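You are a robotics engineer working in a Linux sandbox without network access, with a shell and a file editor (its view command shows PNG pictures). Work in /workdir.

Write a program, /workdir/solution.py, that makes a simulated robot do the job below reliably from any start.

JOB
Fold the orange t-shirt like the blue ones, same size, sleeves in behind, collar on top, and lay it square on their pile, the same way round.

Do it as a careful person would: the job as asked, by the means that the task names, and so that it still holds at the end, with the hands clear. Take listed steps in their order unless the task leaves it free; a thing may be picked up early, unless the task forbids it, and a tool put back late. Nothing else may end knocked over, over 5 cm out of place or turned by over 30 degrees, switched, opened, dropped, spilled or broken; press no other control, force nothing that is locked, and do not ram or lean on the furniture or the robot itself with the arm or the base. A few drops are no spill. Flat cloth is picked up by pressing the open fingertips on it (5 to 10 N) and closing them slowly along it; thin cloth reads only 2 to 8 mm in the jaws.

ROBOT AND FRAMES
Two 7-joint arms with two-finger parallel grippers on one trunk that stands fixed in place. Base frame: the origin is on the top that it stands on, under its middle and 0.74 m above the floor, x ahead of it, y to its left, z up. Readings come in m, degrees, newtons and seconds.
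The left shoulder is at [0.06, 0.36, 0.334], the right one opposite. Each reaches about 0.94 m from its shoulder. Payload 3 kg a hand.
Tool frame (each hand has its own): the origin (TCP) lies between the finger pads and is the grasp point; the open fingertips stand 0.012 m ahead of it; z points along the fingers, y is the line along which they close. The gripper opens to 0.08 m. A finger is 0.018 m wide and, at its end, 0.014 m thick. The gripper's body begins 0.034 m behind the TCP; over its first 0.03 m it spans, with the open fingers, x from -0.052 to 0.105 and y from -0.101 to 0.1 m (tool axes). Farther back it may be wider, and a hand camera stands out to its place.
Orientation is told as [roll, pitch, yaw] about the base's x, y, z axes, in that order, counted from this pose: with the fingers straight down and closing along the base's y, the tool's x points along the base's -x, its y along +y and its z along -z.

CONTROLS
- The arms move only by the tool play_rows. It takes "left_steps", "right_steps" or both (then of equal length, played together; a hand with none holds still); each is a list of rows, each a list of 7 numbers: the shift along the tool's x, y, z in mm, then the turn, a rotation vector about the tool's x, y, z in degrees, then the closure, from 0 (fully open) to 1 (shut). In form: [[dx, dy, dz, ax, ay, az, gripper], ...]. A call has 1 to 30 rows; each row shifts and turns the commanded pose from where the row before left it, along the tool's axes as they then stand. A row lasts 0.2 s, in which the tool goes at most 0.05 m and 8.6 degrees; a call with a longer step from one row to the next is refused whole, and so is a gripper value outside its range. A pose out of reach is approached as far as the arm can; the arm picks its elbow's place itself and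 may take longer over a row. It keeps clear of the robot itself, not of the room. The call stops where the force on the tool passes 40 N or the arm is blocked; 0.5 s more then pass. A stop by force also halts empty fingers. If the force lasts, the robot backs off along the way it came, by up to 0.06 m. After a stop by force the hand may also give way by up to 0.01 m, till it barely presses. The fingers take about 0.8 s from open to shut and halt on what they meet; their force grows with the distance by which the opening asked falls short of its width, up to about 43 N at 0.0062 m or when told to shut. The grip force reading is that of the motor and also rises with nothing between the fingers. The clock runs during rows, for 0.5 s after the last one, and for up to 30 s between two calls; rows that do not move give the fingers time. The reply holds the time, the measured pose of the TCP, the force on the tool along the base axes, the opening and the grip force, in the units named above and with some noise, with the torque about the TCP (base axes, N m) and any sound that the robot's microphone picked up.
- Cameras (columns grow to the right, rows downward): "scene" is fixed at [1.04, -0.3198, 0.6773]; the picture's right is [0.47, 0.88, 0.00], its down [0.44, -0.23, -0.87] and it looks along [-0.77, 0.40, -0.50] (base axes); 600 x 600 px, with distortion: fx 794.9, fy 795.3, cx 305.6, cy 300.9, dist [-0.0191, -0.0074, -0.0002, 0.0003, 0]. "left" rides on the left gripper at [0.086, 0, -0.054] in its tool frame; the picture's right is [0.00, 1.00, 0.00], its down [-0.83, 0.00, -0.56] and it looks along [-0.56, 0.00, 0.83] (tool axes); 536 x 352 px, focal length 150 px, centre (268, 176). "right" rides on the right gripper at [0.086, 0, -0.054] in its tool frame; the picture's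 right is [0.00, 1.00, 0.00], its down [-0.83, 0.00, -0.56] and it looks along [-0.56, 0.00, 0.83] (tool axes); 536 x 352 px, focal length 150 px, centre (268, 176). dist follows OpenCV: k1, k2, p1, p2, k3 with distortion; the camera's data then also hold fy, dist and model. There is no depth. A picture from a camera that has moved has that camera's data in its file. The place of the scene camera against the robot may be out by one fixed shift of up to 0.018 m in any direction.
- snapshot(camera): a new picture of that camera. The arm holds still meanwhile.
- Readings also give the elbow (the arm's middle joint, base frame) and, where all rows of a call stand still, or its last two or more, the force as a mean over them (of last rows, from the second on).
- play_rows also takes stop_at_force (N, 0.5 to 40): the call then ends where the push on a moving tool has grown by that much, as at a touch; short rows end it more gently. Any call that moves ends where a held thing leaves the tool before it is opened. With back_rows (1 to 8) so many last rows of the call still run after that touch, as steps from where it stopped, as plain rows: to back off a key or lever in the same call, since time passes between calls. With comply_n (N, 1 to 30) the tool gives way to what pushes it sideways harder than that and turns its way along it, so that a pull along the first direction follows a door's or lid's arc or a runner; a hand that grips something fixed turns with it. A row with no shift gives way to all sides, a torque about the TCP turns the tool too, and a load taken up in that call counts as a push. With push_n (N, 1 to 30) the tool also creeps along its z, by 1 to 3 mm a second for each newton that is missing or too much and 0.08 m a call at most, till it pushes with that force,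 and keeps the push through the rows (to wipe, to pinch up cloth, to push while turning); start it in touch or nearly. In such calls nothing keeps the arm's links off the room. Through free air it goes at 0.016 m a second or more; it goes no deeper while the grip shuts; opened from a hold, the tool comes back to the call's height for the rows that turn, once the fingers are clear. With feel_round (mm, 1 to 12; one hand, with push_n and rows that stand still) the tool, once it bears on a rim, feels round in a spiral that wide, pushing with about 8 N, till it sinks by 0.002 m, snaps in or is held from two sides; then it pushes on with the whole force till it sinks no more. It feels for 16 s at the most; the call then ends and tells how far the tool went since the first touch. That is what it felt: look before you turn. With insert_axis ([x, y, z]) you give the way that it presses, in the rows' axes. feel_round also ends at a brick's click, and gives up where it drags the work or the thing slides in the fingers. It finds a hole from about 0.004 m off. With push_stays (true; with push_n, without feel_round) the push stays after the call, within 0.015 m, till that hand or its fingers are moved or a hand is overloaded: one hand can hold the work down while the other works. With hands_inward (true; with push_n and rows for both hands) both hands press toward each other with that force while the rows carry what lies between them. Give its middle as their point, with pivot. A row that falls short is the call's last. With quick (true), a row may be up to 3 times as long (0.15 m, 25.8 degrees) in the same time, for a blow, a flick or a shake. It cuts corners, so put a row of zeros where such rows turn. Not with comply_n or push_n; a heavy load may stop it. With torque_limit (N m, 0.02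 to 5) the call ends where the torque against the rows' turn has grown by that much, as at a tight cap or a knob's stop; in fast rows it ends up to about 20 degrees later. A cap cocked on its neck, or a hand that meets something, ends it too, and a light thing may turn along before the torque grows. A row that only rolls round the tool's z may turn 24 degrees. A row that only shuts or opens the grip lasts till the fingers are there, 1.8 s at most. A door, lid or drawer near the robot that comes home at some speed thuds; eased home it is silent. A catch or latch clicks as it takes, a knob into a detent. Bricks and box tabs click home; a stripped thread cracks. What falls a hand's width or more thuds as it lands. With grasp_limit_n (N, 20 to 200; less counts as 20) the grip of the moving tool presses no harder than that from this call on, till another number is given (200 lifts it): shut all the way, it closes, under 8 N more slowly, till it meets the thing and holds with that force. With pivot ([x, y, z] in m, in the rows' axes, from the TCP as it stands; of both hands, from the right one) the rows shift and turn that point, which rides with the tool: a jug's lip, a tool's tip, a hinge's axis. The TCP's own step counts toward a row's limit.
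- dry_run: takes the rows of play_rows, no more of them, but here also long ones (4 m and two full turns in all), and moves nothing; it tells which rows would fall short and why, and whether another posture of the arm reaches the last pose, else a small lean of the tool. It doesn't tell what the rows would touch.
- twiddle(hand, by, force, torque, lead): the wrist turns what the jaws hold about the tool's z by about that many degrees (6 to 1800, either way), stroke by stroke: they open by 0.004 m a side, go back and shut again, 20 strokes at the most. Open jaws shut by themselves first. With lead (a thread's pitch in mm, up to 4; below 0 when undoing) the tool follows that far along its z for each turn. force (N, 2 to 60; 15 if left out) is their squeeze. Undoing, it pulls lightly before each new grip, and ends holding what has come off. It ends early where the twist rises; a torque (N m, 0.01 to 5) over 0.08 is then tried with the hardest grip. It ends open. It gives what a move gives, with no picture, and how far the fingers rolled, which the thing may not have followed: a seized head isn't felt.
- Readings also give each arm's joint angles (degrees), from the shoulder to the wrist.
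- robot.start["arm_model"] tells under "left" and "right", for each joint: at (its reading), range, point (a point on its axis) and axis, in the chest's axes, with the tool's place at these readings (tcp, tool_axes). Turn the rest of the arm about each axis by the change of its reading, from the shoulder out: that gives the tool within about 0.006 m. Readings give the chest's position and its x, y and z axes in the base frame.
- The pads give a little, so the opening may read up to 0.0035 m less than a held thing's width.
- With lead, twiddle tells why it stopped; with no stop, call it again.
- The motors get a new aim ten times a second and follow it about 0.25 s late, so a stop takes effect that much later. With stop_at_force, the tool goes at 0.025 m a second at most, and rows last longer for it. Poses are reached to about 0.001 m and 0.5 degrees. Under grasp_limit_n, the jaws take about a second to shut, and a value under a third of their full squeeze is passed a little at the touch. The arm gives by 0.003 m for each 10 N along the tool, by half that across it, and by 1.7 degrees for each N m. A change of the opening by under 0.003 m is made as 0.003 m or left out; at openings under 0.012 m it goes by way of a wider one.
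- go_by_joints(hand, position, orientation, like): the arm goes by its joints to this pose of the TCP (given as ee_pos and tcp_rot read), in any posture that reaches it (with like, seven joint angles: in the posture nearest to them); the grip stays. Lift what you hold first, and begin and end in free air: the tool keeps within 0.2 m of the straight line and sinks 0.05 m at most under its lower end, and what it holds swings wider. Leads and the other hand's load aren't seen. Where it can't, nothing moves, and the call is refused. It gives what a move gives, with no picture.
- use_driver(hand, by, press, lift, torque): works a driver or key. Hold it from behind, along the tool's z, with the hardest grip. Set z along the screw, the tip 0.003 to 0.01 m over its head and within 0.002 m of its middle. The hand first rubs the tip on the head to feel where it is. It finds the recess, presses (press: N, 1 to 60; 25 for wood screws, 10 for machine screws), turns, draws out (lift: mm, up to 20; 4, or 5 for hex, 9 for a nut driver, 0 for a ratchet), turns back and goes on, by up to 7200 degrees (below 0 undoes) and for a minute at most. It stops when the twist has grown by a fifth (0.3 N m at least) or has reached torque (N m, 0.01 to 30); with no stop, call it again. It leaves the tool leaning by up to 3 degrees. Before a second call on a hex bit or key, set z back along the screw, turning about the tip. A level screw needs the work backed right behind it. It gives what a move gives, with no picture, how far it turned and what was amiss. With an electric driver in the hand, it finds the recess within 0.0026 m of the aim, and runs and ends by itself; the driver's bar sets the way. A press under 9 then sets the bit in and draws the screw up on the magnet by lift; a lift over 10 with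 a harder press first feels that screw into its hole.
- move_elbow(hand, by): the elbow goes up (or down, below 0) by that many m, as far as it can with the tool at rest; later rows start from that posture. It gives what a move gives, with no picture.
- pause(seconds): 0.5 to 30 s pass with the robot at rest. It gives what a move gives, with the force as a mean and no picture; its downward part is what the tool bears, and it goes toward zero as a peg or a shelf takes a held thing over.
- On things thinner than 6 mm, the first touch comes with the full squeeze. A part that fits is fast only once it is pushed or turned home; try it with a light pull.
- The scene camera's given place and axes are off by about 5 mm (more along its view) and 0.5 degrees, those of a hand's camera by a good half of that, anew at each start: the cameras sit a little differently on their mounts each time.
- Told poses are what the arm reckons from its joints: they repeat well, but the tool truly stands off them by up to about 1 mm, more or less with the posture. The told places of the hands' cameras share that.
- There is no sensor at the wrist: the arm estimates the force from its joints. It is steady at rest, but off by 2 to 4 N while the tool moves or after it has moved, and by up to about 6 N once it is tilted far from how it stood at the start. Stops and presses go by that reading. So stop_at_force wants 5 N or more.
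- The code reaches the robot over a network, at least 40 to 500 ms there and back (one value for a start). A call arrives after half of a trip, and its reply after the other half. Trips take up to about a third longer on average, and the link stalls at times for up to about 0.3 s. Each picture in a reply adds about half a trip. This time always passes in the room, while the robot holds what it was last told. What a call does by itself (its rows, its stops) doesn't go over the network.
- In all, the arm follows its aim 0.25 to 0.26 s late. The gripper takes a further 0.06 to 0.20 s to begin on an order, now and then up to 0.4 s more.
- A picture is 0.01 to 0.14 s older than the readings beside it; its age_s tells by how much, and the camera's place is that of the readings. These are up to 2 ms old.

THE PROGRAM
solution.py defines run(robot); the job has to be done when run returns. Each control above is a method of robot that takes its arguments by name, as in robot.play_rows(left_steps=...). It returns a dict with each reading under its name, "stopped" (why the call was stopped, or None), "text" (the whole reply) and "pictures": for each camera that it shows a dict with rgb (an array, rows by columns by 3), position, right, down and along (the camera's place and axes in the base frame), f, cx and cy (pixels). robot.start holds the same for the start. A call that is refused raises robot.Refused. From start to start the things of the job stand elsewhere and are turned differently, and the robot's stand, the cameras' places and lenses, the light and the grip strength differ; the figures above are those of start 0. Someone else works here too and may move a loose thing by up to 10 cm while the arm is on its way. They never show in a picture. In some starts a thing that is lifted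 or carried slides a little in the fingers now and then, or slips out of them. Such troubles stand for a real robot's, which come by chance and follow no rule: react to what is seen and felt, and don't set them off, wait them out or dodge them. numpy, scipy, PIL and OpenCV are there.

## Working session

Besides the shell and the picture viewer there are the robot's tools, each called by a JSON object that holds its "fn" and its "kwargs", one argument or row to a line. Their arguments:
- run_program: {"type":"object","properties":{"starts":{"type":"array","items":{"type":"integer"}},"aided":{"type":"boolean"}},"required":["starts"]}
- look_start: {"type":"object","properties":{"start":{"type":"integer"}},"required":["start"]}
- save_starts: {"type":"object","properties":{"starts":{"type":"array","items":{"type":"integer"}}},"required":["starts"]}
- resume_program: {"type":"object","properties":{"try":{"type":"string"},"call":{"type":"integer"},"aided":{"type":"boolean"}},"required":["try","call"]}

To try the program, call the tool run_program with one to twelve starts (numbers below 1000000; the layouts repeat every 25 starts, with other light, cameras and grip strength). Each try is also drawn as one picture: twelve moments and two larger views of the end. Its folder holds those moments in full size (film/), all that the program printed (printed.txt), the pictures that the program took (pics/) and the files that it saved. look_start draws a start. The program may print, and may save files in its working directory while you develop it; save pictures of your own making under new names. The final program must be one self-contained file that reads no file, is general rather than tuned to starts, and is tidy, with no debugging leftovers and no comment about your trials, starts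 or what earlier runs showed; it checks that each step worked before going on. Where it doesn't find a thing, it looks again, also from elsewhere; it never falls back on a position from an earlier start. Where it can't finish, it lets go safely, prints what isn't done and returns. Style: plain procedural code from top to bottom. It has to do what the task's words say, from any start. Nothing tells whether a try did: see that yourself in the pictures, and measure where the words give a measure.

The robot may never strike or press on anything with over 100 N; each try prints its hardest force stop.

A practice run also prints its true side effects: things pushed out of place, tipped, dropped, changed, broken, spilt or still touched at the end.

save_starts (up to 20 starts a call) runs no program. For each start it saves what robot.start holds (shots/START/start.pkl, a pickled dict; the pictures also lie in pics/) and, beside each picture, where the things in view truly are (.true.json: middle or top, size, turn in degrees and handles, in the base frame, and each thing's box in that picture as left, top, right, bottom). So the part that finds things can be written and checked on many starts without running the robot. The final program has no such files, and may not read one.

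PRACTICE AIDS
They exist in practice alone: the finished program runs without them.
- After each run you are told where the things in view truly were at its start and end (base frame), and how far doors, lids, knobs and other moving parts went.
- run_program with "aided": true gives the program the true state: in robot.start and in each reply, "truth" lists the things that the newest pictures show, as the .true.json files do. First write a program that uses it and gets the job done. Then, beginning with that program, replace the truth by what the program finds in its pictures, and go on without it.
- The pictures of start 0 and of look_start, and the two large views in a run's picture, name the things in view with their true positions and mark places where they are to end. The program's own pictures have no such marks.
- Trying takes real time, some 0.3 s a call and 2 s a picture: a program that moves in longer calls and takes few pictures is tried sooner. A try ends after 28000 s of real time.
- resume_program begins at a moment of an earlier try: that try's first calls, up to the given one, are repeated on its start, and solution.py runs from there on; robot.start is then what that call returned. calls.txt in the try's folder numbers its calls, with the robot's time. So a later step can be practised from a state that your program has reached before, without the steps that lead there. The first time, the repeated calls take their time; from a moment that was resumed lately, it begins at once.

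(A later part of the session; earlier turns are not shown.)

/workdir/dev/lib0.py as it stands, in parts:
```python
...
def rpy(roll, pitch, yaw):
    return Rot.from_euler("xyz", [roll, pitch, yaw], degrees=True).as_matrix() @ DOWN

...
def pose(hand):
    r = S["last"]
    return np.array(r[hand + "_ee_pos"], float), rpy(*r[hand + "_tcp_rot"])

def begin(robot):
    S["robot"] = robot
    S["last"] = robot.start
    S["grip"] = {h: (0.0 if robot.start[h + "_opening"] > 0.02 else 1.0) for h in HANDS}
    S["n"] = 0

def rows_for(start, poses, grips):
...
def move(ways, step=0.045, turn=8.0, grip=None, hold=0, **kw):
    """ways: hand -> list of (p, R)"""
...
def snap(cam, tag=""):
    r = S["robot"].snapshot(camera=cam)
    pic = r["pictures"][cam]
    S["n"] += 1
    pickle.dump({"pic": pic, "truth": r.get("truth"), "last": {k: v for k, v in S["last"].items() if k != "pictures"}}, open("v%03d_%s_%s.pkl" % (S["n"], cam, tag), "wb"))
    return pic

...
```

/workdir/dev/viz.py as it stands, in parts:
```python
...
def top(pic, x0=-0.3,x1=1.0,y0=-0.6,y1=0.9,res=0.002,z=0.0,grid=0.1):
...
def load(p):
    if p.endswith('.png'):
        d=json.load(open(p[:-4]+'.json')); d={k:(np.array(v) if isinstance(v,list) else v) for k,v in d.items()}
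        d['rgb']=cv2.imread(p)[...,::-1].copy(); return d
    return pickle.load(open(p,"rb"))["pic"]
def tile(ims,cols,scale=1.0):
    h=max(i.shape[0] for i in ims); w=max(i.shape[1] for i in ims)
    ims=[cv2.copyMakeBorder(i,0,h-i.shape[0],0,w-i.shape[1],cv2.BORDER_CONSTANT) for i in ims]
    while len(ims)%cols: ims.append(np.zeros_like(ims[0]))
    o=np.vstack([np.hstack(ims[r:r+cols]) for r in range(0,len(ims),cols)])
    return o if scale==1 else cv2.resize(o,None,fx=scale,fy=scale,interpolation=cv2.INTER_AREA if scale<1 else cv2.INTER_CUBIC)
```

{"fn": "resume_program", "kwargs": {
  "try": "runs/005_start0",
  "call": 16,
  "aided": true
}}

```text
start 0: the program ran to its end; ended at 35 s after 14 calls; force stops 0; side effects: kids tee is still touched; picture: runs/006_start0/film.png
truly, at the start (base frame, m): orange t-shirt middle [0.247, -0.043, 0.026], its own corners (two of the hem, then the upper outer ends) [[0.24, -0.026, 0.001], [0.221, -0.09, 0.001], [0.211, -0.131, 0.005], [0.254, 0.055, 0.001]], the middle of its top edge [0.164, -0.123, 0.001], 24% lying open; folded blue t-shirt middle [0.373, 0.261, 0.031], turned 66.0 degrees; folded blue t-shirt middle [0.365, 0.271, 0.01], turned 63.0 degrees
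truly, at the end (base frame, m): orange t-shirt middle [0.324, 0.215, 0.298], its own corners (two of the hem, then the upper outer ends) [[0.302, 0.283, 0.242], [0.402, 0.217, 0.086], [0.281, 0.182, 0.091], [0.33, 0.241, 0.488]], the middle of its top edge [0.302, 0.263, 0.309], 12% lying open
 0.708]], 'lies_open': 0.12, 'neck': [0.299, 0.029, 0.531]}
play {'right': ([0.279, -0.1515, 0.3572], [0.2, -59.9, 90.0], [-2.7, 0.7, 0.6], 0.0, 33.2)} None clock 26.5 real 9.0
TRUTH {'centre': [0.321, -0.023, 0.519], 'corners': [[0.276, -0.085, 0.324], [0.326, -0.099, 0.359], [0.411, 0.015, 0.357], [0.29, 0.067, 0.49]], 'top_z': 0.745, 'own_corners': [[0.298, 0.05, 0.464], [0.404, -0.031, 0.308], [0.275, -0.051, 0.312], [0.328, 0.002, 0.708]], 'lies_open': 0.12, 'neck': [0.298, 0.029, 0.531]}
move {'left': ([0.3303, 0.1596, 0.5001], [0.1, 0.0, -90.0], [-0.1, -1.3, -1.8], 0.0042), 'right': ([0.3305, -0.1798, 0.4999], [0.1, 0.0, 89.8], [-0.9, 0.4, -1.5], 0.0)} None clock 29.5 real 15.2 []
TRUTH {'centre': [0.324, 0.126, 0.299], 'corners': [[0.28, 0.051, 0.108], [0.329, 0.038, 0.144], [0.401, 0.167, 0.133], [0.293, 0.212, 0.265]], 'top_z': 0.525, 'own_corners': [[0.301, 0.194, 0.241], [0.4, 0.118, 0.087], [0.282, 0.085, 0.094], [0.33, 0.16, 0.488]], 'lies_open': 0.13, 'neck': [0.301, 0.176, 0.308]}
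move {'left': ([0.3298, 0.1798, 0.4997], [0.1, 0.0, -90.0], [-1.3, -3.4, -1.7], 0.0042)} None clock 30.9 real 7.0 []
[-1.0, 0.5, -1.6]
move {'left': ([0.3303, 0.1998, 0.4997], [0.1, 0.0, -90.0], [-0.8, -0.4, -0.9], 0.0042)} None clock 32.1 real 6.0 []
[-0.9, 0.5, -1.5]
move {'left': ([0.3295, 0.2199, 0.5007], [0.1, 0.0, -90.0], [-0.6, 0.6, -1.8], 0.0042)} None clock 33.5 real 7.4 []
[-1.0, 0.5, -1.5]
move {'left': ([0.3306, 0.2404, 0.4997], [-0.2, -0.4, -90.0], [-0.4, 0.0, 0.0], 0.0042)} None clock 34.7 real 6.6 []
[-0.9, 0.5, -1.5]
TRUTH {'centre': [0.325, 0.212, 0.298], 'corners': [[0.285, 0.144, 0.104], [0.335, 0.132, 0.14], [0.404, 0.261, 0.142], [0.291, 0.299, 0.267]], 'top_z': 0.525, 'own_corners': [[0.298, 0.281, 0.242], [0.403, 0.207, 0.087], [0.284, 0.179, 0.092], [0.33, 0.241, 0.488]], 'lies_open': 0.12, 'neck': [0.3, 0.262, 0.309]}
TRUTH {'centre': [0.324, 0.207, 0.298], 'corners': [[0.283, 0.132, 0.107], [0.333, 0.119, 0.143], [0.403, 0.247, 0.133], [0.291, 0.292, 0.265]], 'top_z': 0.525, 'own_corners': [[0.299, 0.273, 0.24], [0.403, 0.199, 0.087], [0.284, 0.166, 0.093], [0.33, 0.241, 0.488]], 'lies_open': 0.12, 'neck': [0.3, 0.256, 0.308]}
TRUTH {'centre': [0.324, 0.21, 0.298], 'corners': [[0.28, 0.138, 0.106], [0.329, 0.123, 0.142], [0.402, 0.255, 0.134], [0.294, 0.296, 0.266]], 'top_z': 0.525, 'own_corners': [[0.301, 0.277, 0.241], [0.402, 0.208, 0.087], [0.282, 0.172, 0.092], [0.33, 0.241, 0.488]], 'lies_open': 0.12, 'neck': [0.301, 0.259, 0.308]}
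```

```bash
cd /workdir/dev; head -4 ../runs/006_start0/printed.txt; cat ../runs/006_start0/calls.txt
```

```text
move {'right': ([0.279, -0.1513, 0.3572], [0.2, -59.7, 90.0], [-2.6, 0.7, 0.6], 0.0801)} None clock 24.8 real 15.2 []
TRUTH {'centre': [0.321, -0.023, 0.519], 'corners': [[0.276, -0.086, 0.325], [0.326, -0.1, 0.36], [0.41, 0.015, 0.357], [0.29, 0.066, 0.49]], 'top_z': 0.745, 'own_corners': [[0.298, 0.05, 0.464], [0.404, -0.031, 0.309], [0.275, -0.052, 0.312], [0.328, 0.002, 0.708]], 'lies_open': 0.12, 'neck': [0.299, 0.029, 0.531]}
play {'right': ([0.279, -0.1515, 0.3572], [0.2, -59.9, 90.0], [-2.7, 0.7, 0.6], 0.0, 33.2)} None clock 26.5 real 9.0
TRUTH {'centre': [0.321, -0.023, 0.519], 'corners': [[0.276, -0.085, 0.324], [0.326, -0.099, 0.359], [0.411, 0.015, 0.357], [0.29, 0.067, 0.49]], 'top_z': 0.745, 'own_corners': [[0.298, 0.05, 0.464], [0.404, -0.031, 0.308], [0.275, -0.051, 0.312], [0.328, 0.002, 0.708]], 'lies_open': 0.12, 'neck': [0.298, 0.029, 0.531]}
1 3.0 s play_rows
2 3.1 s snapshot
3 4.8 s play_rows
4 6.4 s play_rows
5 6.5 s snapshot
6 11.8 s play_rows
7 11.9 s snapshot
8 13.6 s play_rows
9 13.7 s snapshot
10 13.8 s snapshot
11 16.3 s play_rows
12 16.4 s snapshot
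13 20.7 s play_rows
14 20.8 s snapshot
15 21.0 s snapshot
16 21.1 s snapshot
17 22.3 s pause
18 24.8 s play_rows
19 24.9 s snapshot
20 26.5 s play_rows
21 26.6 s snapshot
22 29.5 s play_rows
23 29.6 s snapshot
24 30.9 s play_rows
25 32.1 s play_rows
26 33.5 s play_rows
27 34.7 s play_rows
28 34.8 s snapshot
29 35.0 s snapshot
30 35.2 s snapshot
```

```bash
cd /workdir/dev && cat > e4.py <<'EOF'
def extra(r):
    return [l for l in r["text"].split("\n") if not l.startswith(("left_", "right_", "chest", "clock"))]

def run(robot):
    begin(robot)
    move({"left": [([0.22, 0.33, 0.52], rpy(0, 25, 0))], "right": [([0.30, -0.2, 0.52], rpy(0, 25, 0))]})
    snap("left"); snap("right")
    move({"left": [([0.35, 0.55, 0.4], rpy(0, 0, 0))], "right": [([0.35, -0.1, 0.15], rpy(0, 0, 0))]})
    for x, y, yaw in ((0.15, -0.15, 90), (0.2, -0.15, 90), (0.25, -0.15, 0), (0.15, 0, 0), (0.1, 0, 90), (0.5, 0.35, 0), (0.6, 0.3, 45)):
        t = time.time()
        rows = rows_for(pose("right"), [(np.array([x, y, 0.1]), rpy(0, 0, yaw)), (np.array([x, y, 0.014]), rpy(0, 0, yaw))], [0, 0])
        r = robot.dry_run(right_steps=rows)
        print(x, y, yaw, {k: v for k, v in r.items() if k not in ("pictures", "truth")}, "%.1f" % (time.time() - t))
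    print(time.time())
EOF
cat lib0.py e4.py > ../solution.py
```

```text
(no output)
```

{"fn": "run_program", "kwargs": {
  "starts": [1,2,4,7,12,16,18,21],
  "aided": true
}}

```text
start 1: the program ran to its end; ended at 11 s after 11 calls; force stops 0; side effects: none; picture: runs/007_start1/film.png
truly, at the start (base frame, m): orange t-shirt middle [0.253, 0.049, 0.026], its own corners (two of the hem, then the upper outer ends) [[0.247, 0.068, 0.001], [0.223, 0.006, 0.001], [0.207, -0.034, 0.005], [0.271, 0.147, 0.001]], the middle of its top edge [0.162, -0.021, 0.001], 24% lying open; folded blue t-shirt middle [0.495, 0.166, 0.031], turned 50.0 degrees; folded blue t-shirt middle [0.489, 0.179, 0.01], turned 47.0 degrees
truly, at the end (base frame, m): orange t-shirt middle [0.253, 0.049, 0.026], its own corners (two of the hem, then the upper outer ends) [[0.247, 0.068, 0.001], [0.223, 0.006, 0.001], [0.207, -0.034, 0.005], [0.271, 0.147, 0.001]], the middle of its top edge [0.162, -0.021, 0.001], 24% lying open; folded blue t-shirt middle [0.495, 0.166, 0.031], turned 50.0 degrees; folded blue t-shirt middle [0.489, 0.179, 0.01], turned 47.0 degrees
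move {'left': ([0.2197, 0.3295, 0.5204], [-0.2, 24.4, -0.1], [0.5, -0.2, 0.7], 0.0801), 'right': ([0.3001, -0.1996, 0.5198], [0.2, 24.7, -0.1], [1.3, -0.2, 1.4], 0.0801)} None clock 2.6 real 1.9 []
move {'left': ([0.3491, 0.5506, 0.3995], [0.2, 0.9, -0.1], [-1.1, -0.1, 2.5], 0.0801), 'right': ([0.3478, -0.1006, 0.1496], [-0.3, 0.5, 0.3], [-0.6, 0.1, 0.5], 0.0801)} None clock 7.0 real 2.6 []
0.15 -0.15 90 {'stopped': None, 'text': 'right hand would fall short: row 1, 2 (row 1: joint 4 at its end (1 is at the shoulder); short by 0.045 m and 19.0 degrees; another posture of the arm reaches the last pose)', 'right hand would fall short': 'row 1, 2 (row 1: joint 4 at its end (1 is at the shoulder); short by 0.045 m and 19.0 degrees; another posture of the arm reaches the last pose)'} 1.3
0.2 -0.15 90 {'stopped': None, 'text': 'right hand would fall short: row 1 (row 1: joint 4 at its end (1 is at the shoulder); short by 0.005 m and 2.0 degrees; another posture of the arm reaches the last pose)', 'right hand would fall short': 'row 1 (row 1: joint 4 at its end (1 is at the shoulder); short by 0.005 m and 2.0 degrees; another posture of the arm reaches the last pose)'} 1.2
0.25 -0.15 0 {'stopped': None, 'text': 'every row is in reach', 'every row is in reach': ''} 0.7
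0.15 0 0 {'stopped': None, 'text': 'every row is in reach', 'every row is in reach': ''} 0.4
0.1 0 90 {'stopped': None, 'text': "right hand would fall short: row 1, 2 (row 1: the arm would meet the robot's body; short by 0.011 m and 4.0 degrees; no clear posture reaches the last pose from here)", 'right hand would fall short': "row 1, 2 (row 1: the arm would meet the robot's body; short by 0.011 m and 4.0 degrees; no clear posture reaches the last pose from here)"} 1.1
0.5 0.35 0 {'stopped': None, 'text': 'right hand would fall short: row 1, 2 (row 1: the arm is stretched; short by 0.029 m and 0.0 degrees; no clear posture reaches the last pose from here)', 'right hand would fall short': 'row 1, 2 (row 1: the arm is stretched; short by 0.029 m and 0.0 degrees; no clear posture reaches the last pose from here)'} 1.1
0.6 0.3 45 {'stopped': None, 'text': 'right hand would fall short: row 1, 2 (row 1: the arm is stretched; short by 0.046 m and 4.0 degrees; no clear posture reaches the last pose from here)', 'right hand would fall short': 'row 1, 2 (row 1: the arm is stretched; short by 0.046 m and 4.0 degrees; no clear posture reaches the last pose from here)'} 1.1
1798230725.0312705

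start 2: the program ran to its end; ended at 6 s after 11 calls; force stops 0; side effects: none; picture: runs/007_start2/film.png
truly, at the start (base frame, m): orange t-shirt middle [0.292, 0.068, 0.026], its own corners (two of the hem, then the upper outer ends) [[0.285, 0.086, 0.001], [0.264, 0.023, 0.001], [0.251, -0.018, 0.005], [0.303, 0.166, 0.001]], the middle of its top edge [0.205, -0.008, 0.001], 24% lying open; folded blue t-shirt middle [0.539, 0.322, 0.031], turned 72.0 degrees; folded blue t-shirt middle [0.534, 0.335, 0.01], turned 70.0 degrees
truly, at the end (base frame, m): orange t-shirt middle [0.292, 0.068, 0.026], its own corners (two of the hem, then the upper outer ends) [[0.285, 0.086, 0.001], [0.264, 0.023, 0.001], [0.251, -0.018, 0.005], [0.303, 0.166, 0.001]], the middle of its top edge [0.205, -0.008, 0.001], 24% lying open
move {'left': ([0.2195, 0.3304, 0.5194], [0.3, 24.7, 0.2], [0.4, -0.8, 0.1], 0.0801), 'right': ([0.3001, -0.2009, 0.5193], [0.3, 24.7, 0.1], [-1.5, 2.1, 1.2], 0.0801)} None clock 2.4 real 2.0 []
move {'left': ([0.3498, 0.5493, 0.3982], [-0.2, 0.7, -0.1], [1.8, -0.5, -0.2], 0.0801), 'right': ([0.3479, -0.1011, 0.1496], [-0.4, 0.4, 0.1], [-0.5, 1.2, 1.9], 0.0801)} None clock 5.2 real 2.2 []
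0.15 -0.15 90 {'stopped': None, 'text': 'right hand would fall short: row 1, 2 (row 1: joint 4 at its end (1 is at the shoulder); short by 0.045 m and 19.0 degrees; another posture of the arm reaches the last pose)', 'right hand would fall short': 'row 1, 2 (row 1: joint 4 at its end (1 is at the shoulder); short by 0.045 m and 19.0 degrees; another posture of the arm reaches the last pose)'} 1.4
0.2 -0.15 90 {'stopped': None, 'text': 'right hand would fall short: row 1 (row 1: joint 4 at its end (1 is at the shoulder); short by 0.005 m and 2.0 degrees; another posture of the arm reaches the last pose)', 'right hand would fall short': 'row 1 (row 1: joint 4 at its end (1 is at the shoulder); short by 0.005 m and 2.0 degrees; another posture of the arm reaches the last pose)'} 1.2
0.25 -0.15 0 {'stopped': None, 'text': 'every row is in reach', 'every row is in reach': ''} 0.5
0.15 0 0 {'stopped': None, 'text': 'every row is in reach', 'every row is in reach': ''} 0.2
0.1 0 90 {'stopped': None, 'text': "right hand would fall short: row 1, 2 (row 1: the arm would meet the robot's body; short by 0.011 m and 4.0 degrees; no clear posture reaches the last pose from here)", 'right hand would fall short': "row 1, 2 (row 1: the arm would meet the robot's body; short by 0.011 m and 4.0 degrees; no clear posture reaches the last pose from here)"} 0.8
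0.5 0.35 0 {'stopped': None, 'text': 'right hand would fall short: row 1, 2 (row 1: the arm is stretched; short by 0.029 m and 0.0 degrees; no clear posture reaches the last pose from here)', 'right hand would fall short': 'row 1, 2 (row 1: the arm is stretched; short by 0.029 m and 0.0 degrees; no clear posture reaches the last pose from here)'} 0.8
0.6 0.3 45 {'stopped': None, 'text': 'right hand would fall short: row 1, 2 (row 1: the arm is stretched; short by 0.046 m and 4.0 degrees; no clear posture reaches the last pose from here)', 'right hand would fall short': 'row 1, 2 (row 1: the arm is stretched; short by 0.046 m and 4.0 degrees; no clear posture reaches the last pose from here)'} 1.0
1798230692.9773188

start 4: the program ran to its end; ended at 10 s after 11 calls; force stops 0; side effects: none; picture: runs/007_start4/film.png
truly, at the start (base frame, m): orange t-shirt middle [0.372, 0.044, 0.026], its own corners (two of the hem, then the upper outer ends) [[0.368, 0.062, 0.001], [0.339, 0.002, 0.001], [0.322, -0.036, 0.005], [0.396, 0.14, 0.001]], the middle of its top edge [0.277, -0.021, 0.001], 24% lying open; folded blue t-shirt middle [0.542, 0.295, 0.031], turned 17.0 degrees; folded blue t-shirt middle [0.544, 0.303, 0.01], turned 14.0 degrees
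truly, at the end (base frame, m): orange t-shirt middle [0.372, 0.044, 0.026], its own corners (two of the hem, then the upper outer ends) [[0.368, 0.062, 0.001], [0.339, 0.002, 0.001], [0.322, -0.036, 0.005], [0.396, 0.14, 0.001]], the middle of its top edge [0.277, -0.021, 0.001], 24% lying open
move {'left': ([0.2196, 0.3304, 0.52], [-0.1, 24.6, -0.1], [0.2, 1.5, -1.0], 0.0801), 'right': ([0.2993, -0.2006, 0.5209], [0.1, 24.6, 0.2], [1.9, 0.2, -0.1], 0.0801)} None clock 2.8 real 3.8 []
move {'left': ([0.3495, 0.5505, 0.3995], [-0.1, 0.7, -0.1], [-2.4, 0.5, -0.3], 0.0801), 'right': ([0.3484, -0.0999, 0.1495], [0.0, 0.7, -0.2], [3.3, 0.3, 0.9], 0.0801)} None clock 7.0 real 2.1 []
0.15 -0.15 90 {'stopped': None, 'text': 'right hand would fall short: row 1, 2 (row 1: joint 4 at its end (1 is at the shoulder); short by 0.045 m and 19.0 degrees; another posture of the arm reaches the last pose)', 'right hand would fall short': 'row 1, 2 (row 1: joint 4 at its end (1 is at the shoulder); short by 0.045 m and 19.0 degrees; another posture of the arm reaches the last pose)'} 1.4
0.2 -0.15 90 {'stopped': None, 'text': 'right hand would fall short: row 1 (row 1: joint 4 at its end (1 is at the shoulder); short by 0.005 m and 2.0 degrees; another posture of the arm reaches the last pose)', 'right hand would fall short': 'row 1 (row 1: joint 4 at its end (1 is at the shoulder); short by 0.005 m and 2.0 degrees; another posture of the arm reaches the last pose)'} 0.9
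0.25 -0.15 0 {'stopped': None, 'text': 'every row is in reach', 'every row is in reach': ''} 0.7
0.15 0 0 {'stopped': None, 'text': 'every row is in reach', 'every row is in reach': ''} 0.4
0.1 0 90 {'stopped': None, 'text': "right hand would fall short: row 1, 2 (row 1: the arm would meet the robot's body; short by 0.012 m and 4.0 degrees; no clear posture reaches the last pose from here)", 'right hand would fall short': "row 1, 2 (row 1: the arm would meet the robot's body; short by 0.012 m and 4.0 degrees; no clear posture reaches the last pose from here)"} 1.2
0.5 0.35 0 {'stopped': None, 'text': 'right hand would fall short: row 1, 2 (row 1: the arm is stretched; short by 0.029 m and 0.0 degrees; no clear posture reaches the last pose from here)', 'right hand would fall short': 'row 1, 2 (row 1: the arm is stretched; short by 0.029 m and 0.0 degrees; no clear posture reaches the last pose from here)'} 1.5
0.6 0.3 45 {'stopped': None, 'text': 'right hand would fall short: row 1, 2 (row 1: the arm is stretched; short by 0.046 m and 4.0 degrees; no clear posture reaches the last pose from here)', 'right hand would fall short': 'row 1, 2 (row 1: the arm is stretched; short by 0.046 m and 4.0 degrees; no clear posture reaches the last pose from here)'} 1.3
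1798230699.4741468

start 7: the program ran to its end; ended at 7 s after 11 calls; force stops 0; side effects: none; picture: runs/007_start7/film.png
truly, at the start (base frame, m): orange t-shirt middle [0.428, 0.144, 0.026], its own corners (two of the hem, then the upper outer ends) [[0.416, 0.159, 0.001], [0.417, 0.092, 0.001], [0.417, 0.05, 0.005], [0.408, 0.241, 0.001]], the middle of its top edge [0.371, 0.045, 0.001], 24% lying open; folded blue t-shirt middle [0.665, 0.395, 0.031], turned 38.0 degrees; folded blue t-shirt middle [0.669, 0.412, 0.01], turned 35.0 degrees
truly, at the end (base frame, m): orange t-shirt middle [0.428, 0.144, 0.026], its own corners (two of the hem, then the upper outer ends) [[0.416, 0.159, 0.001], [0.417, 0.092, 0.001], [0.417, 0.05, 0.005], [0.408, 0.241, 0.001]], the middle of its top edge [0.371, 0.045, 0.001], 24% lying open
move {'left': ([0.2191, 0.3299, 0.5197], [0.0, 24.7, 0.1], [0.7, 0.2, -1.7], 0.0801), 'right': ([0.2999, -0.1998, 0.52], [0.2, 24.7, -0.2], [1.3, 4.0, -1.4], 0.0801)} None clock 2.5 real 3.0 []
move {'left': ([0.3502, 0.5502, 0.3992], [-0.1, 0.6, 0.1], [-1.5, -1.2, 0.3], 0.0801), 'right': ([0.3475, -0.1014, 0.1494], [-0.2, 0.4, 0.3], [0.8, 1.4, 0.8], 0.0801)} None clock 5.5 real 2.4 []
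0.15 -0.15 90 {'stopped': None, 'text': 'right hand would fall short: row 1, 2 (row 1: joint 4 at its end (1 is at the shoulder); short by 0.044 m and 18.0 degrees; another posture of the arm reaches the last pose)', 'right hand would fall short': 'row 1, 2 (row 1: joint 4 at its end (1 is at the shoulder); short by 0.044 m and 18.0 degrees; another posture of the arm reaches the last pose)'} 3.5
0.2 -0.15 90 {'stopped': None, 'text': 'right hand would fall short: row 1 (row 1: joint 4 at its end (1 is at the shoulder); short by 0.004 m and 2.0 degrees; another posture of the arm reaches the last pose)', 'right hand would fall short': 'row 1 (row 1: joint 4 at its end (1 is at the shoulder); short by 0.004 m and 2.0 degrees; another posture of the arm reaches the last pose)'} 0.8
0.25 -0.15 0 {'stopped': None, 'text': 'every row is in reach', 'every row is in reach': ''} 0.6
0.15 0 0 {'stopped': None, 'text': 'every row is in reach', 'every row is in reach': ''} 0.3
0.1 0 90 {'stopped': None, 'text': "right hand would fall short: row 1, 2 (row 1: the arm would meet the robot's body; short by 0.011 m and 4.0 degrees; no clear posture reaches the last pose from here)", 'right hand would fall short': "row 1, 2 (row 1: the arm would meet the robot's body; short by 0.011 m and 4.0 degrees; no clear posture reaches the last pose from here)"} 1.1
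0.5 0.35 0 {'stopped': None, 'text': 'right hand would fall short: row 1, 2 (row 1: the arm is stretched; short by 0.03 m and 0.0 degrees; no clear posture reaches the last pose from here)', 'right hand would fall short': 'row 1, 2 (row 1: the arm is stretched; short by 0.03 m and 0.0 degrees; no clear posture reaches the last pose from here)'} 0.9
0.6 0.3 45 {'stopped': None, 'text': 'right hand would fall short: row 1, 2 (row 1: the arm is stretched; short by 0.047 m and 4.0 degrees; no clear posture reaches the last pose from here)', 'right hand would fall short': 'row 1, 2 (row 1: the arm is stretched; short by 0.047 m and 4.0 degrees; no clear posture reaches the last pose from here)'} 0.8
1798230681.4727643

start 12: the program ran to its end; ended at 5 s after 11 calls; force stops 0; side effects: none; picture: runs/007_start12/film.png
truly, at the start (base frame, m): orange t-shirt middle [0.221, 0.063, 0.026], its own corners (two of the hem, then the upper outer ends) [[0.211, 0.078, 0.001], [0.205, 0.012, 0.001], [0.202, -0.03, 0.005], [0.21, 0.161, 0.001]], the middle of its top edge [0.155, -0.031, 0.001], 24% lying open; folded blue t-shirt middle [0.464, 0.347, 0.031], turned 20.0 degrees; folded blue t-shirt middle [0.465, 0.355, 0.01], turned 17.0 degrees
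truly, at the end (base frame, m): orange t-shirt middle [0.221, 0.063, 0.026], its own corners (two of the hem, then the upper outer ends) [[0.211, 0.078, 0.001], [0.205, 0.012, 0.001], [0.202, -0.03, 0.005], [0.21, 0.161, 0.001]], the middle of its top edge [0.155, -0.031, 0.001], 24% lying open; folded blue t-shirt middle [0.464, 0.347, 0.031], turned 20.0 degrees; folded blue t-shirt middle [0.465, 0.355, 0.01], turned 17.0 degrees
move {'left': ([0.2195, 0.3305, 0.5206], [-0.4, 24.5, 0.0], [-1.3, -1.9, -1.0], 0.08), 'right': ([0.3003, -0.2004, 0.5199], [-0.2, 24.8, 0.1], [0.1, 1.0, 0.0], 0.08)} None clock 2.4 real 1.9 []
move {'left': ([0.3507, 0.5499, 0.3994], [0.3, 0.7, -0.4], [-1.6, -1.5, -0.7], 0.08), 'right': ([0.3491, -0.0986, 0.1501], [-0.2, 0.5, -0.3], [0.4, 0.7, 0.3], 0.08)} None clock 4.9 real 2.2 []
0.15 -0.15 90 {'stopped': None, 'text': 'right hand would fall short: row 1, 2 (row 1: joint 4 at its end (1 is at the shoulder); short by 0.047 m and 19.0 degrees; another posture of the arm reaches the last pose)', 'right hand would fall short': 'row 1, 2 (row 1: joint 4 at its end (1 is at the shoulder); short by 0.047 m and 19.0 degrees; another posture of the arm reaches the last pose)'} 0.8
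0.2 -0.15 90 {'stopped': None, 'text': 'right hand would fall short: row 1 (row 1: joint 4 at its end (1 is at the shoulder); short by 0.007 m and 3.0 degrees; another posture of the arm reaches the last pose)', 'right hand would fall short': 'row 1 (row 1: joint 4 at its end (1 is at the shoulder); short by 0.007 m and 3.0 degrees; another posture of the arm reaches the last pose)'} 0.7
0.25 -0.15 0 {'stopped': None, 'text': 'every row is in reach', 'every row is in reach': ''} 0.5
0.15 0 0 {'stopped': None, 'text': 'every row is in reach', 'every row is in reach': ''} 0.1
0.1 0 90 {'stopped': None, 'text': "right hand would fall short: row 1, 2 (row 1: the arm would meet the robot's body; short by 0.011 m and 4.0 degrees; no clear posture reaches the last pose from here)", 'right hand would fall short': "row 1, 2 (row 1: the arm would meet the robot's body; short by 0.011 m and 4.0 degrees; no clear posture reaches the last pose from here)"} 1.7
0.5 0.35 0 {'stopped': None, 'text': 'right hand would fall short: row 1, 2 (row 1: the arm is stretched; short by 0.027 m and 0.0 degrees; no clear posture reaches the last pose from here)', 'right hand would fall short': 'row 1, 2 (row 1: the arm is stretched; short by 0.027 m and 0.0 degrees; no clear posture reaches the last pose from here)'} 1.0
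0.6 0.3 45 {'stopped': None, 'text': 'right hand would fall short: row 1, 2 (row 1: the arm is stretched; short by 0.045 m and 4.0 degrees; no clear posture reaches the last pose from here)', 'right hand would fall short': 'row 1, 2 (row 1: the arm is stretched; short by 0.045 m and 4.0 degrees; no clear posture reaches the last pose from here)'} 1.0
1798230696.4018767

start 16: the program ran to its end; ended at 7 s after 11 calls; force stops 0; side effects: none; picture: runs/007_start16/film.png
truly, at the start (base frame, m): orange t-shirt middle [0.363, 0.163, 0.026], its own corners (two of the hem, then the upper outer ends) [[0.353, 0.179, 0.001], [0.345, 0.113, 0.001], [0.341, 0.071, 0.005], [0.356, 0.261, 0.001]], the middle of its top edge [0.293, 0.071, 0.001], 24% lying open; folded blue t-shirt middle [0.578, 0.286, 0.031], turned 81.0 degrees; folded blue t-shirt middle [0.572, 0.297, 0.01], turned 78.0 degrees
truly, at the end (base frame, m): orange t-shirt middle [0.363, 0.163, 0.026], its own corners (two of the hem, then the upper outer ends) [[0.353, 0.179, 0.001], [0.345, 0.113, 0.001], [0.341, 0.071, 0.005], [0.356, 0.261, 0.001]], the middle of its top edge [0.293, 0.071, 0.001], 24% lying open
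move {'left': ([0.2196, 0.3306, 0.5199], [0.1, 24.5, 0.1], [-0.2, -0.6, -1.1], 0.0799), 'right': ([0.2995, -0.2002, 0.5201], [0.1, 24.8, 0.0], [1.2, 0.4, -2.6], 0.0799)} None clock 2.6 real 3.1 []
move {'left': ([0.3491, 0.5495, 0.3984], [-0.1, 0.7, 0.0], [0.5, -0.6, 1.1], 0.0799), 'right': ([0.349, -0.1005, 0.1503], [-0.2, 0.5, 0.0], [-1.1, -1.2, -0.5], 0.0799)} None clock 5.8 real 3.6 []
0.15 -0.15 90 {'stopped': None, 'text': 'right hand would fall short: row 1, 2 (row 1: joint 4 at its end (1 is at the shoulder); short by 0.046 m and 19.0 degrees; another posture of the arm reaches the last pose)', 'right hand would fall short': 'row 1, 2 (row 1: joint 4 at its end (1 is at the shoulder); short by 0.046 m and 19.0 degrees; another posture of the arm reaches the last pose)'} 1.1
0.2 -0.15 90 {'stopped': None, 'text': 'right hand would fall short: row 1 (row 1: joint 4 at its end (1 is at the shoulder); short by 0.005 m and 2.0 degrees; another posture of the arm reaches the last pose)', 'right hand would fall short': 'row 1 (row 1: joint 4 at its end (1 is at the shoulder); short by 0.005 m and 2.0 degrees; another posture of the arm reaches the last pose)'} 0.8
0.25 -0.15 0 {'stopped': None, 'text': 'every row is in reach', 'every row is in reach': ''} 0.3
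0.15 0 0 {'stopped': None, 'text': 'every row is in reach', 'every row is in reach': ''} 0.2
0.1 0 90 {'stopped': None, 'text': "right hand would fall short: row 1, 2 (row 1: the arm would meet the robot's body; short by 0.011 m and 4.0 degrees; no clear posture reaches the last pose from here)", 'right hand would fall short': "row 1, 2 (row 1: the arm would meet the robot's body; short by 0.011 m and 4.0 degrees; no clear posture reaches the last pose from here)"} 1.1
0.5 0.35 0 {'stopped': None, 'text': 'right hand would fall short: row 1, 2 (row 1: the arm is stretched; short by 0.029 m and 0.0 degrees; no clear posture reaches the last pose from here)', 'right hand would fall short': 'row 1, 2 (row 1: the arm is stretched; short by 0.029 m and 0.0 degrees; no clear posture reaches the last pose from here)'} 0.8
0.6 0.3 45 {'stopped': None, 'text': 'right hand would fall short: row 1, 2 (row 1: the arm is stretched; short by 0.046 m and 4.0 degrees; no clear posture reaches the last pose from here)', 'right hand would fall short': 'row 1, 2 (row 1: the arm is stretched; short by 0.046 m and 4.0 degrees; no clear posture reaches the last pose from here)'} 0.9
1798230696.0720131

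start 18: the program ran to its end; ended at 6 s after 11 calls; force stops 0; side effects: none; picture: runs/007_start18/film.png
truly, at the start (base frame, m): orange t-shirt middle [0.204, 0.0, 0.026], its own corners (two of the hem, then the upper outer ends) [[0.197, 0.017, 0.001], [0.178, -0.047, 0.001], [0.167, -0.087, 0.005], [0.212, 0.098, 0.001]], the middle of its top edge [0.121, -0.079, 0.001], 24% lying open; folded blue t-shirt middle [0.472, 0.183, 0.031], turned 42.0 degrees; folded blue t-shirt middle [0.473, 0.199, 0.01], turned 39.0 degrees
truly, at the end (base frame, m): orange t-shirt middle [0.204, 0.0, 0.026], its own corners (two of the hem, then the upper outer ends) [[0.197, 0.017, 0.001], [0.178, -0.047, 0.001], [0.167, -0.087, 0.005], [0.212, 0.098, 0.001]], the middle of its top edge [0.121, -0.079, 0.001], 24% lying open; folded blue t-shirt middle [0.472, 0.183, 0.031], turned 42.0 degrees; folded blue t-shirt middle [0.473, 0.199, 0.01], turned 39.0 degrees
move {'left': ([0.2193, 0.3306, 0.5194], [0.2, 24.5, 0.1], [-0.4, -0.2, -0.1], 0.08), 'right': ([0.2998, -0.2, 0.5195], [0.2, 24.7, 0.2], [1.5, 1.2, -1.4], 0.08)} None clock 2.8 real 2.4 []
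move {'left': ([0.3497, 0.5491, 0.3983], [-0.3, 0.8, -0.1], [0.2, 0.5, 0.7], 0.08), 'right': ([0.3483, -0.1015, 0.1498], [-0.5, 0.6, 0.0], [-0.9, -2.1, 1.8], 0.08)} None clock 5.4 real 2.0 []
0.15 -0.15 90 {'stopped': None, 'text': 'right hand would fall short: row 1, 2 (row 1: joint 4 at its end (1 is at the shoulder); short by 0.045 m and 19.0 degrees; another posture of the arm reaches the last pose)', 'right hand would fall short': 'row 1, 2 (row 1: joint 4 at its end (1 is at the shoulder); short by 0.045 m and 19.0 degrees; another posture of the arm reaches the last pose)'} 1.8
0.2 -0.15 90 {'stopped': None, 'text': 'right hand would fall short: row 1 (row 1: joint 4 at its end (1 is at the shoulder); short by 0.005 m and 2.0 degrees; another posture of the arm reaches the last pose)', 'right hand would fall short': 'row 1 (row 1: joint 4 at its end (1 is at the shoulder); short by 0.005 m and 2.0 degrees; another posture of the arm reaches the last pose)'} 0.6
0.25 -0.15 0 {'stopped': None, 'text': 'every row is in reach', 'every row is in reach': ''} 0.4
0.15 0 0 {'stopped': None, 'text': 'every row is in reach', 'every row is in reach': ''} 0.1
0.1 0 90 {'stopped': None, 'text': "right hand would fall short: row 1, 2 (row 1: the arm would meet the robot's body; short by 0.011 m and 4.0 degrees; no clear posture reaches the last pose from here)", 'right hand would fall short': "row 1, 2 (row 1: the arm would meet the robot's body; short by 0.011 m and 4.0 degrees; no clear posture reaches the last pose from here)"} 0.6
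0.5 0.35 0 {'stopped': None, 'text': 'right hand would fall short: row 1, 2 (row 1: the arm is stretched; short by 0.029 m and 0.0 degrees; no clear posture reaches the last pose from here)', 'right hand would fall short': 'row 1, 2 (row 1: the arm is stretched; short by 0.029 m and 0.0 degrees; no clear posture reaches the last pose from here)'} 0.9
0.6 0.3 45 {'stopped': None, 'text': 'right hand would fall short: row 1, 2 (row 1: the arm is stretched; short by 0.046 m and 4.0 degrees; no clear posture reaches the last pose from here)', 'right hand would fall short': 'row 1, 2 (row 1: the arm is stretched; short by 0.046 m and 4.0 degrees; no clear posture reaches the last pose from here)'} 0.9
1798230724.52924

start 21: the program ran to its end; ended at 7 s after 11 calls; force stops 0; side effects: none; picture: runs/007_start21/film.png
truly, at the start (base frame, m): orange t-shirt middle [0.247, 0.047, 0.026], its own corners (two of the hem, then the upper outer ends) [[0.233, 0.059, 0.001], [0.244, -0.007, 0.001], [0.252, -0.048, 0.005], [0.211, 0.139, 0.001]], the middle of its top edge [0.207, -0.061, 0.001], 24% lying open; folded blue t-shirt middle [0.45, 0.21, 0.031], turned 61.0 degrees; folded blue t-shirt middle [0.44, 0.218, 0.01], turned 59.0 degrees
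truly, at the end (base frame, m): orange t-shirt middle [0.247, 0.047, 0.026], its own corners (two of the hem, then the upper outer ends) [[0.233, 0.059, 0.001], [0.244, -0.007, 0.001], [0.252, -0.048, 0.005], [0.211, 0.139, 0.001]], the middle of its top edge [0.207, -0.061, 0.001], 24% lying open; folded blue t-shirt middle [0.45, 0.21, 0.031], turned 61.0 degrees; folded blue t-shirt middle [0.44, 0.218, 0.01], turned 59.0 degrees
], 0.0801), 'right': ([0.3478, -0.1001, 0.1493], [-0.4, 0.5, 0.2], [0.0, 0.1, -1.3], 0.0801)} None clock 5.7 real 2.6 []
0.15 -0.15 90 {'stopped': None, 'text': 'right hand would fall short: row 1, 2 (row 1: joint 4 at its end (1 is at the shoulder); short by 0.045 m and 19.0 degrees; another posture of the arm reaches the last pose)', 'right hand would fall short': 'row 1, 2 (row 1: joint 4 at its end (1 is at the shoulder); short by 0.045 m and 19.0 degrees; another posture of the arm reaches the last pose)'} 2.0
0.2 -0.15 90 {'stopped': None, 'text': 'right hand would fall short: row 1 (row 1: joint 4 at its end (1 is at the shoulder); short by 0.005 m and 2.0 degrees; another posture of the arm reaches the last pose)', 'right hand would fall short': 'row 1 (row 1: joint 4 at its end (1 is at the shoulder); short by 0.005 m and 2.0 degrees; another posture of the arm reaches the last pose)'} 0.8
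0.25 -0.15 0 {'stopped': None, 'text': 'right hand would fall short: row 2 (row 2: joint 4 at its end (1 is at the shoulder); short by 0.051 m and 0.0 degrees; another posture of the arm reaches the last pose)', 'right hand would fall short': 'row 2 (row 2: joint 4 at its end (1 is at the shoulder); short by 0.051 m and 0.0 degrees; another posture of the arm reaches the last pose)'} 0.6
0.15 0 0 {'stopped': None, 'text': 'every row is in reach', 'every row is in reach': ''} 0.2
0.1 0 90 {'stopped': None, 'text': "right hand would fall short: row 1, 2 (row 1: the arm would meet the robot's body; short by 0.011 m and 4.0 degrees; no clear posture reaches the last pose from here)", 'right hand would fall short': "row 1, 2 (row 1: the arm would meet the robot's body; short by 0.011 m and 4.0 degrees; no clear posture reaches the last pose from here)"} 1.2
0.5 0.35 0 {'stopped': None, 'text': 'right hand would fall short: row 1, 2 (row 1: the arm is stretched; short by 0.03 m and 0.0 degrees; no clear posture reaches the last pose from here)', 'right hand would fall short': 'row 1, 2 (row 1: the arm is stretched; short by 0.03 m and 0.0 degrees; no clear posture reaches the last pose from here)'} 0.8
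0.6 0.3 45 {'stopped': None, 'text': 'right hand would fall short: row 1, 2 (row 1: the arm is stretched; short by 0.045 m and 4.0 degrees; no clear posture reaches the last pose from here)', 'right hand would fall short': 'row 1, 2 (row 1: the arm is stretched; short by 0.045 m and 4.0 degrees; no clear posture reaches the last pose from here)'} 1.0
1798230687.9106266
```

```bash
cd /workdir/dev; python3 -c "
from viz import *
ims=[]
for s in (1,2,4,7,12,16,18,21):
    f=sorted(glob.glob(f'../runs/007_start{s}/v*.pkl'))
    im=top(load(f[1]),x0=-0.1,x1=0.9,y0=-0.55,y1=0.65,res=0.003); cv2.putText(im,str(s),(50,50),0,1,(255,0,255),2); ims.append(im)
cv2.imwrite('../my/a.png',tile(ims,4))
"
```

```text
(no output)
```

View /workdir/my/a.png

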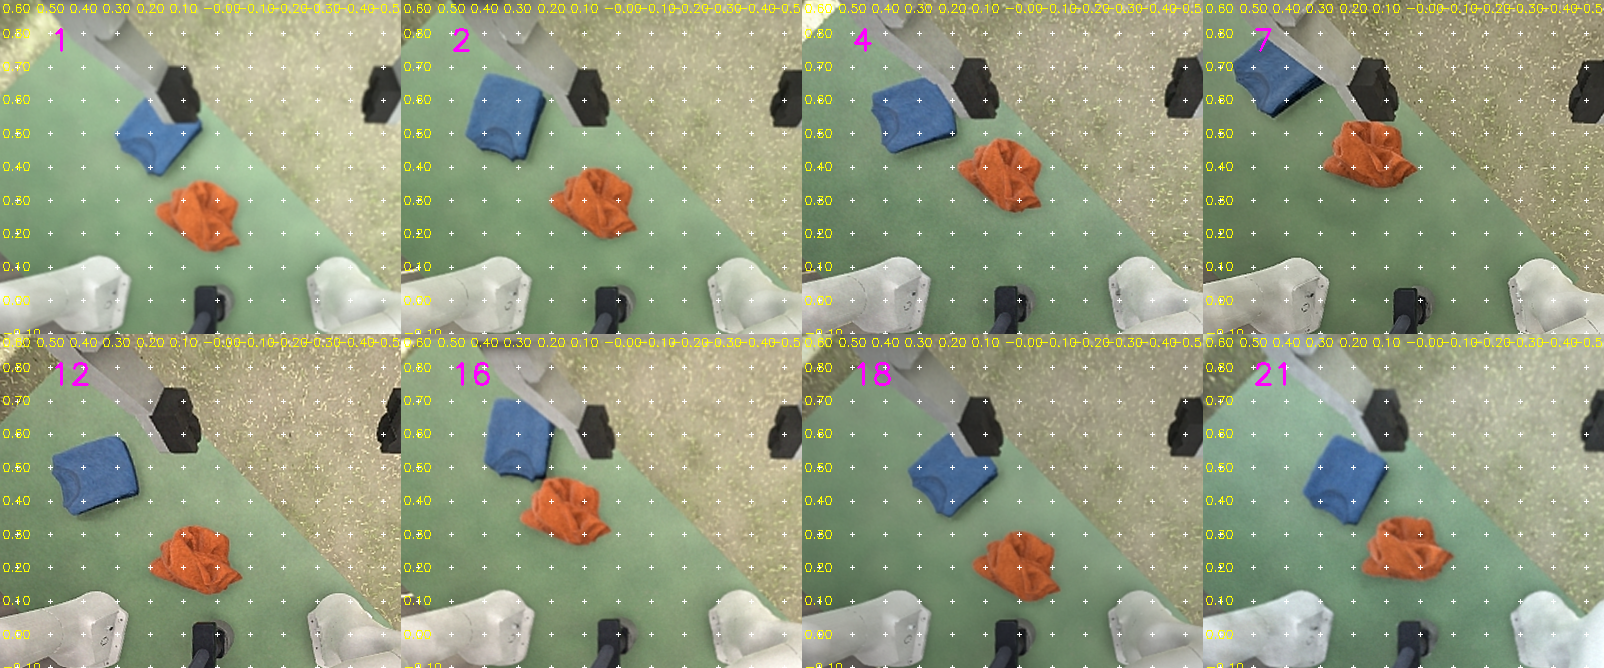

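```bash
cd /workdir/dev && python3 - <<'EOF'
import json
tab={}
for i in range(25):
    t=json.load(open(f'../shots/{i}/pics/000_scene.true.json'))['things']
    o=[x for x in t if 'orange' in x['name']][0]
    b=[x for x in t if 'blue' in x['name']][0]
    tab[i]=(o['centre'][:2],b['centre'][:2],b['yaw'])
open('layouts.py','w').write('LAYOUTS = '+repr(tab)+'\n')
EOF
cat > lib1.py <<'EOF'
import time, pickle
import numpy as np
import cv2
from scipy.spatial.transform import Rotation as Rot

DOWN = np.diag([-1.0, 1.0, -1.0])
HANDS = ("left", "right")
S = {}

def log(*a):
    with open("log.txt", "a") as f:
        print(*a, file=f)

def rpy(roll, pitch, yaw):
    return Rot.from_euler("xyz", [roll, pitch, yaw], degrees=True).as_matrix() @ DOWN

def tool(yaw, lean=0.0, roll=0.0):
    return rpy(roll, lean, yaw)

def measured(hand):
    r = S["last"]
    return np.array(r[hand + "_ee_pos"], float), rpy(*r[hand + "_tcp_rot"])

def begin(robot):
    S["robot"] = robot
    S["n"] = 0
    S["last"] = robot.start
    if "left_ee_pos" not in robot.start:
        S["last"] = robot.pause(seconds=0.5)
    S["grip"] = {h: (1.0 if S["last"][h + "_finger_force"] > 20 else max(0.0, 1 - S["last"][h + "_opening"] / 0.08)) for h in HANDS}
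    S["cmd"] = {h: measured(h) for h in HANDS}

def rows_for(start, poses, grips):
    p, R = start
    rows = []
    for (q, Q), g in zip(poses, grips):
        d = R.T @ (q - p) * 1000
        a = np.degrees(Rot.from_matrix(R.T @ Q).as_rotvec())
        rows.append([*map(float, d), *map(float, a), float(g)])
        p, R = q, Q
    return rows

def between(a, b, t):
    w = Rot.from_matrix(a[1].T @ b[1]).as_rotvec()
    return a[0] + t * (b[0] - a[0]), a[1] @ Rot.from_rotvec(w * t).as_matrix()

def extra(r):
    return [l for l in r["text"].split("\n") if not l.startswith(("left_", "right_", "chest", "clock", "left joints", "right joints"))]

def move(ways, step=0.048, turn=8.4, hold=0, **kw):
    """ways: hand -> list of (p, R, grip[, rows]); None keeps what was."""
    seq = {h: [] for h in ways}
    prev = {h: (*S["cmd"][h], S["grip"][h]) for h in ways}
    for k in range(max(len(w) for w in ways.values())):
        tgt, n = {}, 1
        for h, w in ways.items():
            e = list(w[min(k, len(w) - 1)]) + [None] * 3
            tgt[h] = (prev[h][0] if e[0] is None else np.array(e[0], float), prev[h][1] if e[1] is None else e[1], prev[h][2] if e[2] is None else e[2])
            n = max(n, (e[3] or 1) if k < len(w) else 1, np.linalg.norm(tgt[h][0] - prev[h][0]) / step,
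                    np.degrees(Rot.from_matrix(prev[h][1].T @ tgt[h][1]).magnitude()) / turn)
        n = int(np.ceil(n - 1e-9))
        for h in ways:
            seq[h] += [(*between(prev[h], tgt[h], (i + 1) / n), prev[h][2] + (tgt[h][2] - prev[h][2]) * (i + 1) / n) for i in range(n)]
        prev = tgt
    for h in ways:
        seq[h] += [seq[h][-1]] * hold
    total = len(next(iter(seq.values())))
    ok = True
    for i in range(0, total, 30):
        part = {h: seq[h][i:i + 30] for h in ways}
        args = {h + "_steps": rows_for(S["cmd"][h], [e[:2] for e in part[h]], [min(1, max(0, e[2])) for e in part[h]]) for h in ways}
        t = time.time()
        r = S["last"] = S["robot"].play_rows(**args, **kw)
        ex = extra(r)
        for h in ways:
            S["grip"][h] = part[h][-1][2]
            S["cmd"][h] = part[h][-1][:2]
            err = np.linalg.norm(measured(h)[0] - S["cmd"][h][0])
            if r["stopped"] or err > 0.012 or "push_n" in kw:
                S["cmd"][h] = measured(h)
                ok = False
        log("move", *[(h[0], r[h + "_ee_pos"], r[h + "_tcp_rot"], r[h + "_wrist_force"], r[h + "_opening"]) for h in ways], ex, "t", r["clock"], "real %.1f" % (time.time() - t))
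        if not ok:
            break
    return ok

def snap(cam, tag=""):
    r = S["robot"].snapshot(camera=cam)
    pic = r["pictures"][cam]
    S["n"] += 1
    pickle.dump({"pic": pic, "truth": r.get("truth"), "last": {k: v for k, v in S["last"].items() if k != "pictures"}}, open("v%03d_%s_%s.pkl" % (S["n"], cam, tag), "wb"))
    t = orange(r)
    if t:
        S["T"] = t
        log("TRUTH", tag, {k: v for k, v in t.items() if k in ("own_corners", "neck", "top_z", "lies_open")})
    return pic

def things(r):
    t = r.get("truth") or []
    return t["things"] if isinstance(t, dict) else t

def orange(r):
    for x in things(r):
        if "orange" in x["name"]:
            return x

def layout(robot):
    c = orange(robot.start)["centre"][:2]
    return min(LAYOUTS, key=lambda i: np.hypot(*(np.array(LAYOUTS[i][0]) - c)))

def unit(deg):
    return np.array([np.cos(np.radians(deg)), np.sin(np.radians(deg))])

def heading(v):
    return float(np.degrees(np.arctan2(v[1], v[0])))

def at(p, z):
    return np.array([p[0], p[1], z])
EOF
cat > e5.py <<'EOF'
def run(robot):
    begin(robot)
    i = layout(robot)
    t = orange(robot.start)
    oc = np.array(t["own_corners"])[:, :2]
    ang = heading(oc[3] - oc[2]) - heading(np.array([0.254 - 0.211, 0.055 + 0.131]))
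    M = np.array([unit(ang), unit(ang + 90)]).T
    f = lambda p: oc[3] + M @ (np.array(p) - [0.254, 0.055])
    PL, PR = f([0.252, 0.062]), f([0.172, -0.150])
    zp, n = {7: (0.0125, 5), 13: (0.0135, 5), 4: (0.0125, 2), 14: (0.0115, 8), 2: (0.015, 3), 10: (0.017, 3)}[i]
    RL, RR = tool(-100 + ang), tool(70 + ang)
    g = 0.25
    move({"left": [(at(PL, 0.2), RL, g), (at(PL, 0.04), RL), (at(PL, zp), RL, None, 2), (None, None, None, 1)], "right": [(at(PR, 0.2), RR, g), (at(PR, 0.04), RR), (at(PR, zp), RR), (None,)]})
    move({h: [(None, None, 1.0, n), (None, None, None, 2)] for h in HANDS})
    snap("left", "held"); snap("right", "held")
    c = np.array([0.33, 0.05])
    RL, RR = tool(-90), tool(90)
    move({"left": [(at(PL, 0.2), None), (at(c + [0, 0.11], 0.45), RL)], "right": [(at(PR, 0.2), None), (at(c - [0, 0.11], 0.45), RR)]})
    snap("scene", "up")
    for d in np.arange(0.12, 0.18, 0.007):
        move({"left": [(at(c + [0, d], 0.45), RL)], "right": [(at(c - [0, d], 0.45), RR)]}, hold=2)
        r = S["last"]
        if r["right_wrist_force"][1] - r["left_wrist_force"][1] > 8: break
    snap("scene", "taut"); snap("left", "taut")
    d -= 0.004
    path = [(0.16, 0.42), (0.16, 0.33), (0.30, 0.23), (0.50, 0.03)] if i in (7, 13, 14) else [(0.48, 0.42), (0.48, 0.33), (0.36, 0.23), (0.17, 0.03)]
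    move({"left": [([x, c[1] + d, z], RL) for x, z in path], "right": [([x, c[1] - d, z], RR) for x, z in path]}, step=0.035)
    x = path[-1][0]
    move({"left": [(None, None, 0.4, 3), ([x, c[1] + d + 0.02, 0.12], RL), ([0.3, 0.45, 0.35], tool(-30))], "right": [(None, None, 0.4, 3), ([x, c[1] - d - 0.02, 0.12], RR), ([0.3, 0.05, 0.40], tool(30, 25), 0)]})
    snap("right", "flat"); snap("scene", "flat")
EOF
cat layouts.py lib1.py e5.py > ../solution.py
```

```text
(no output)
```

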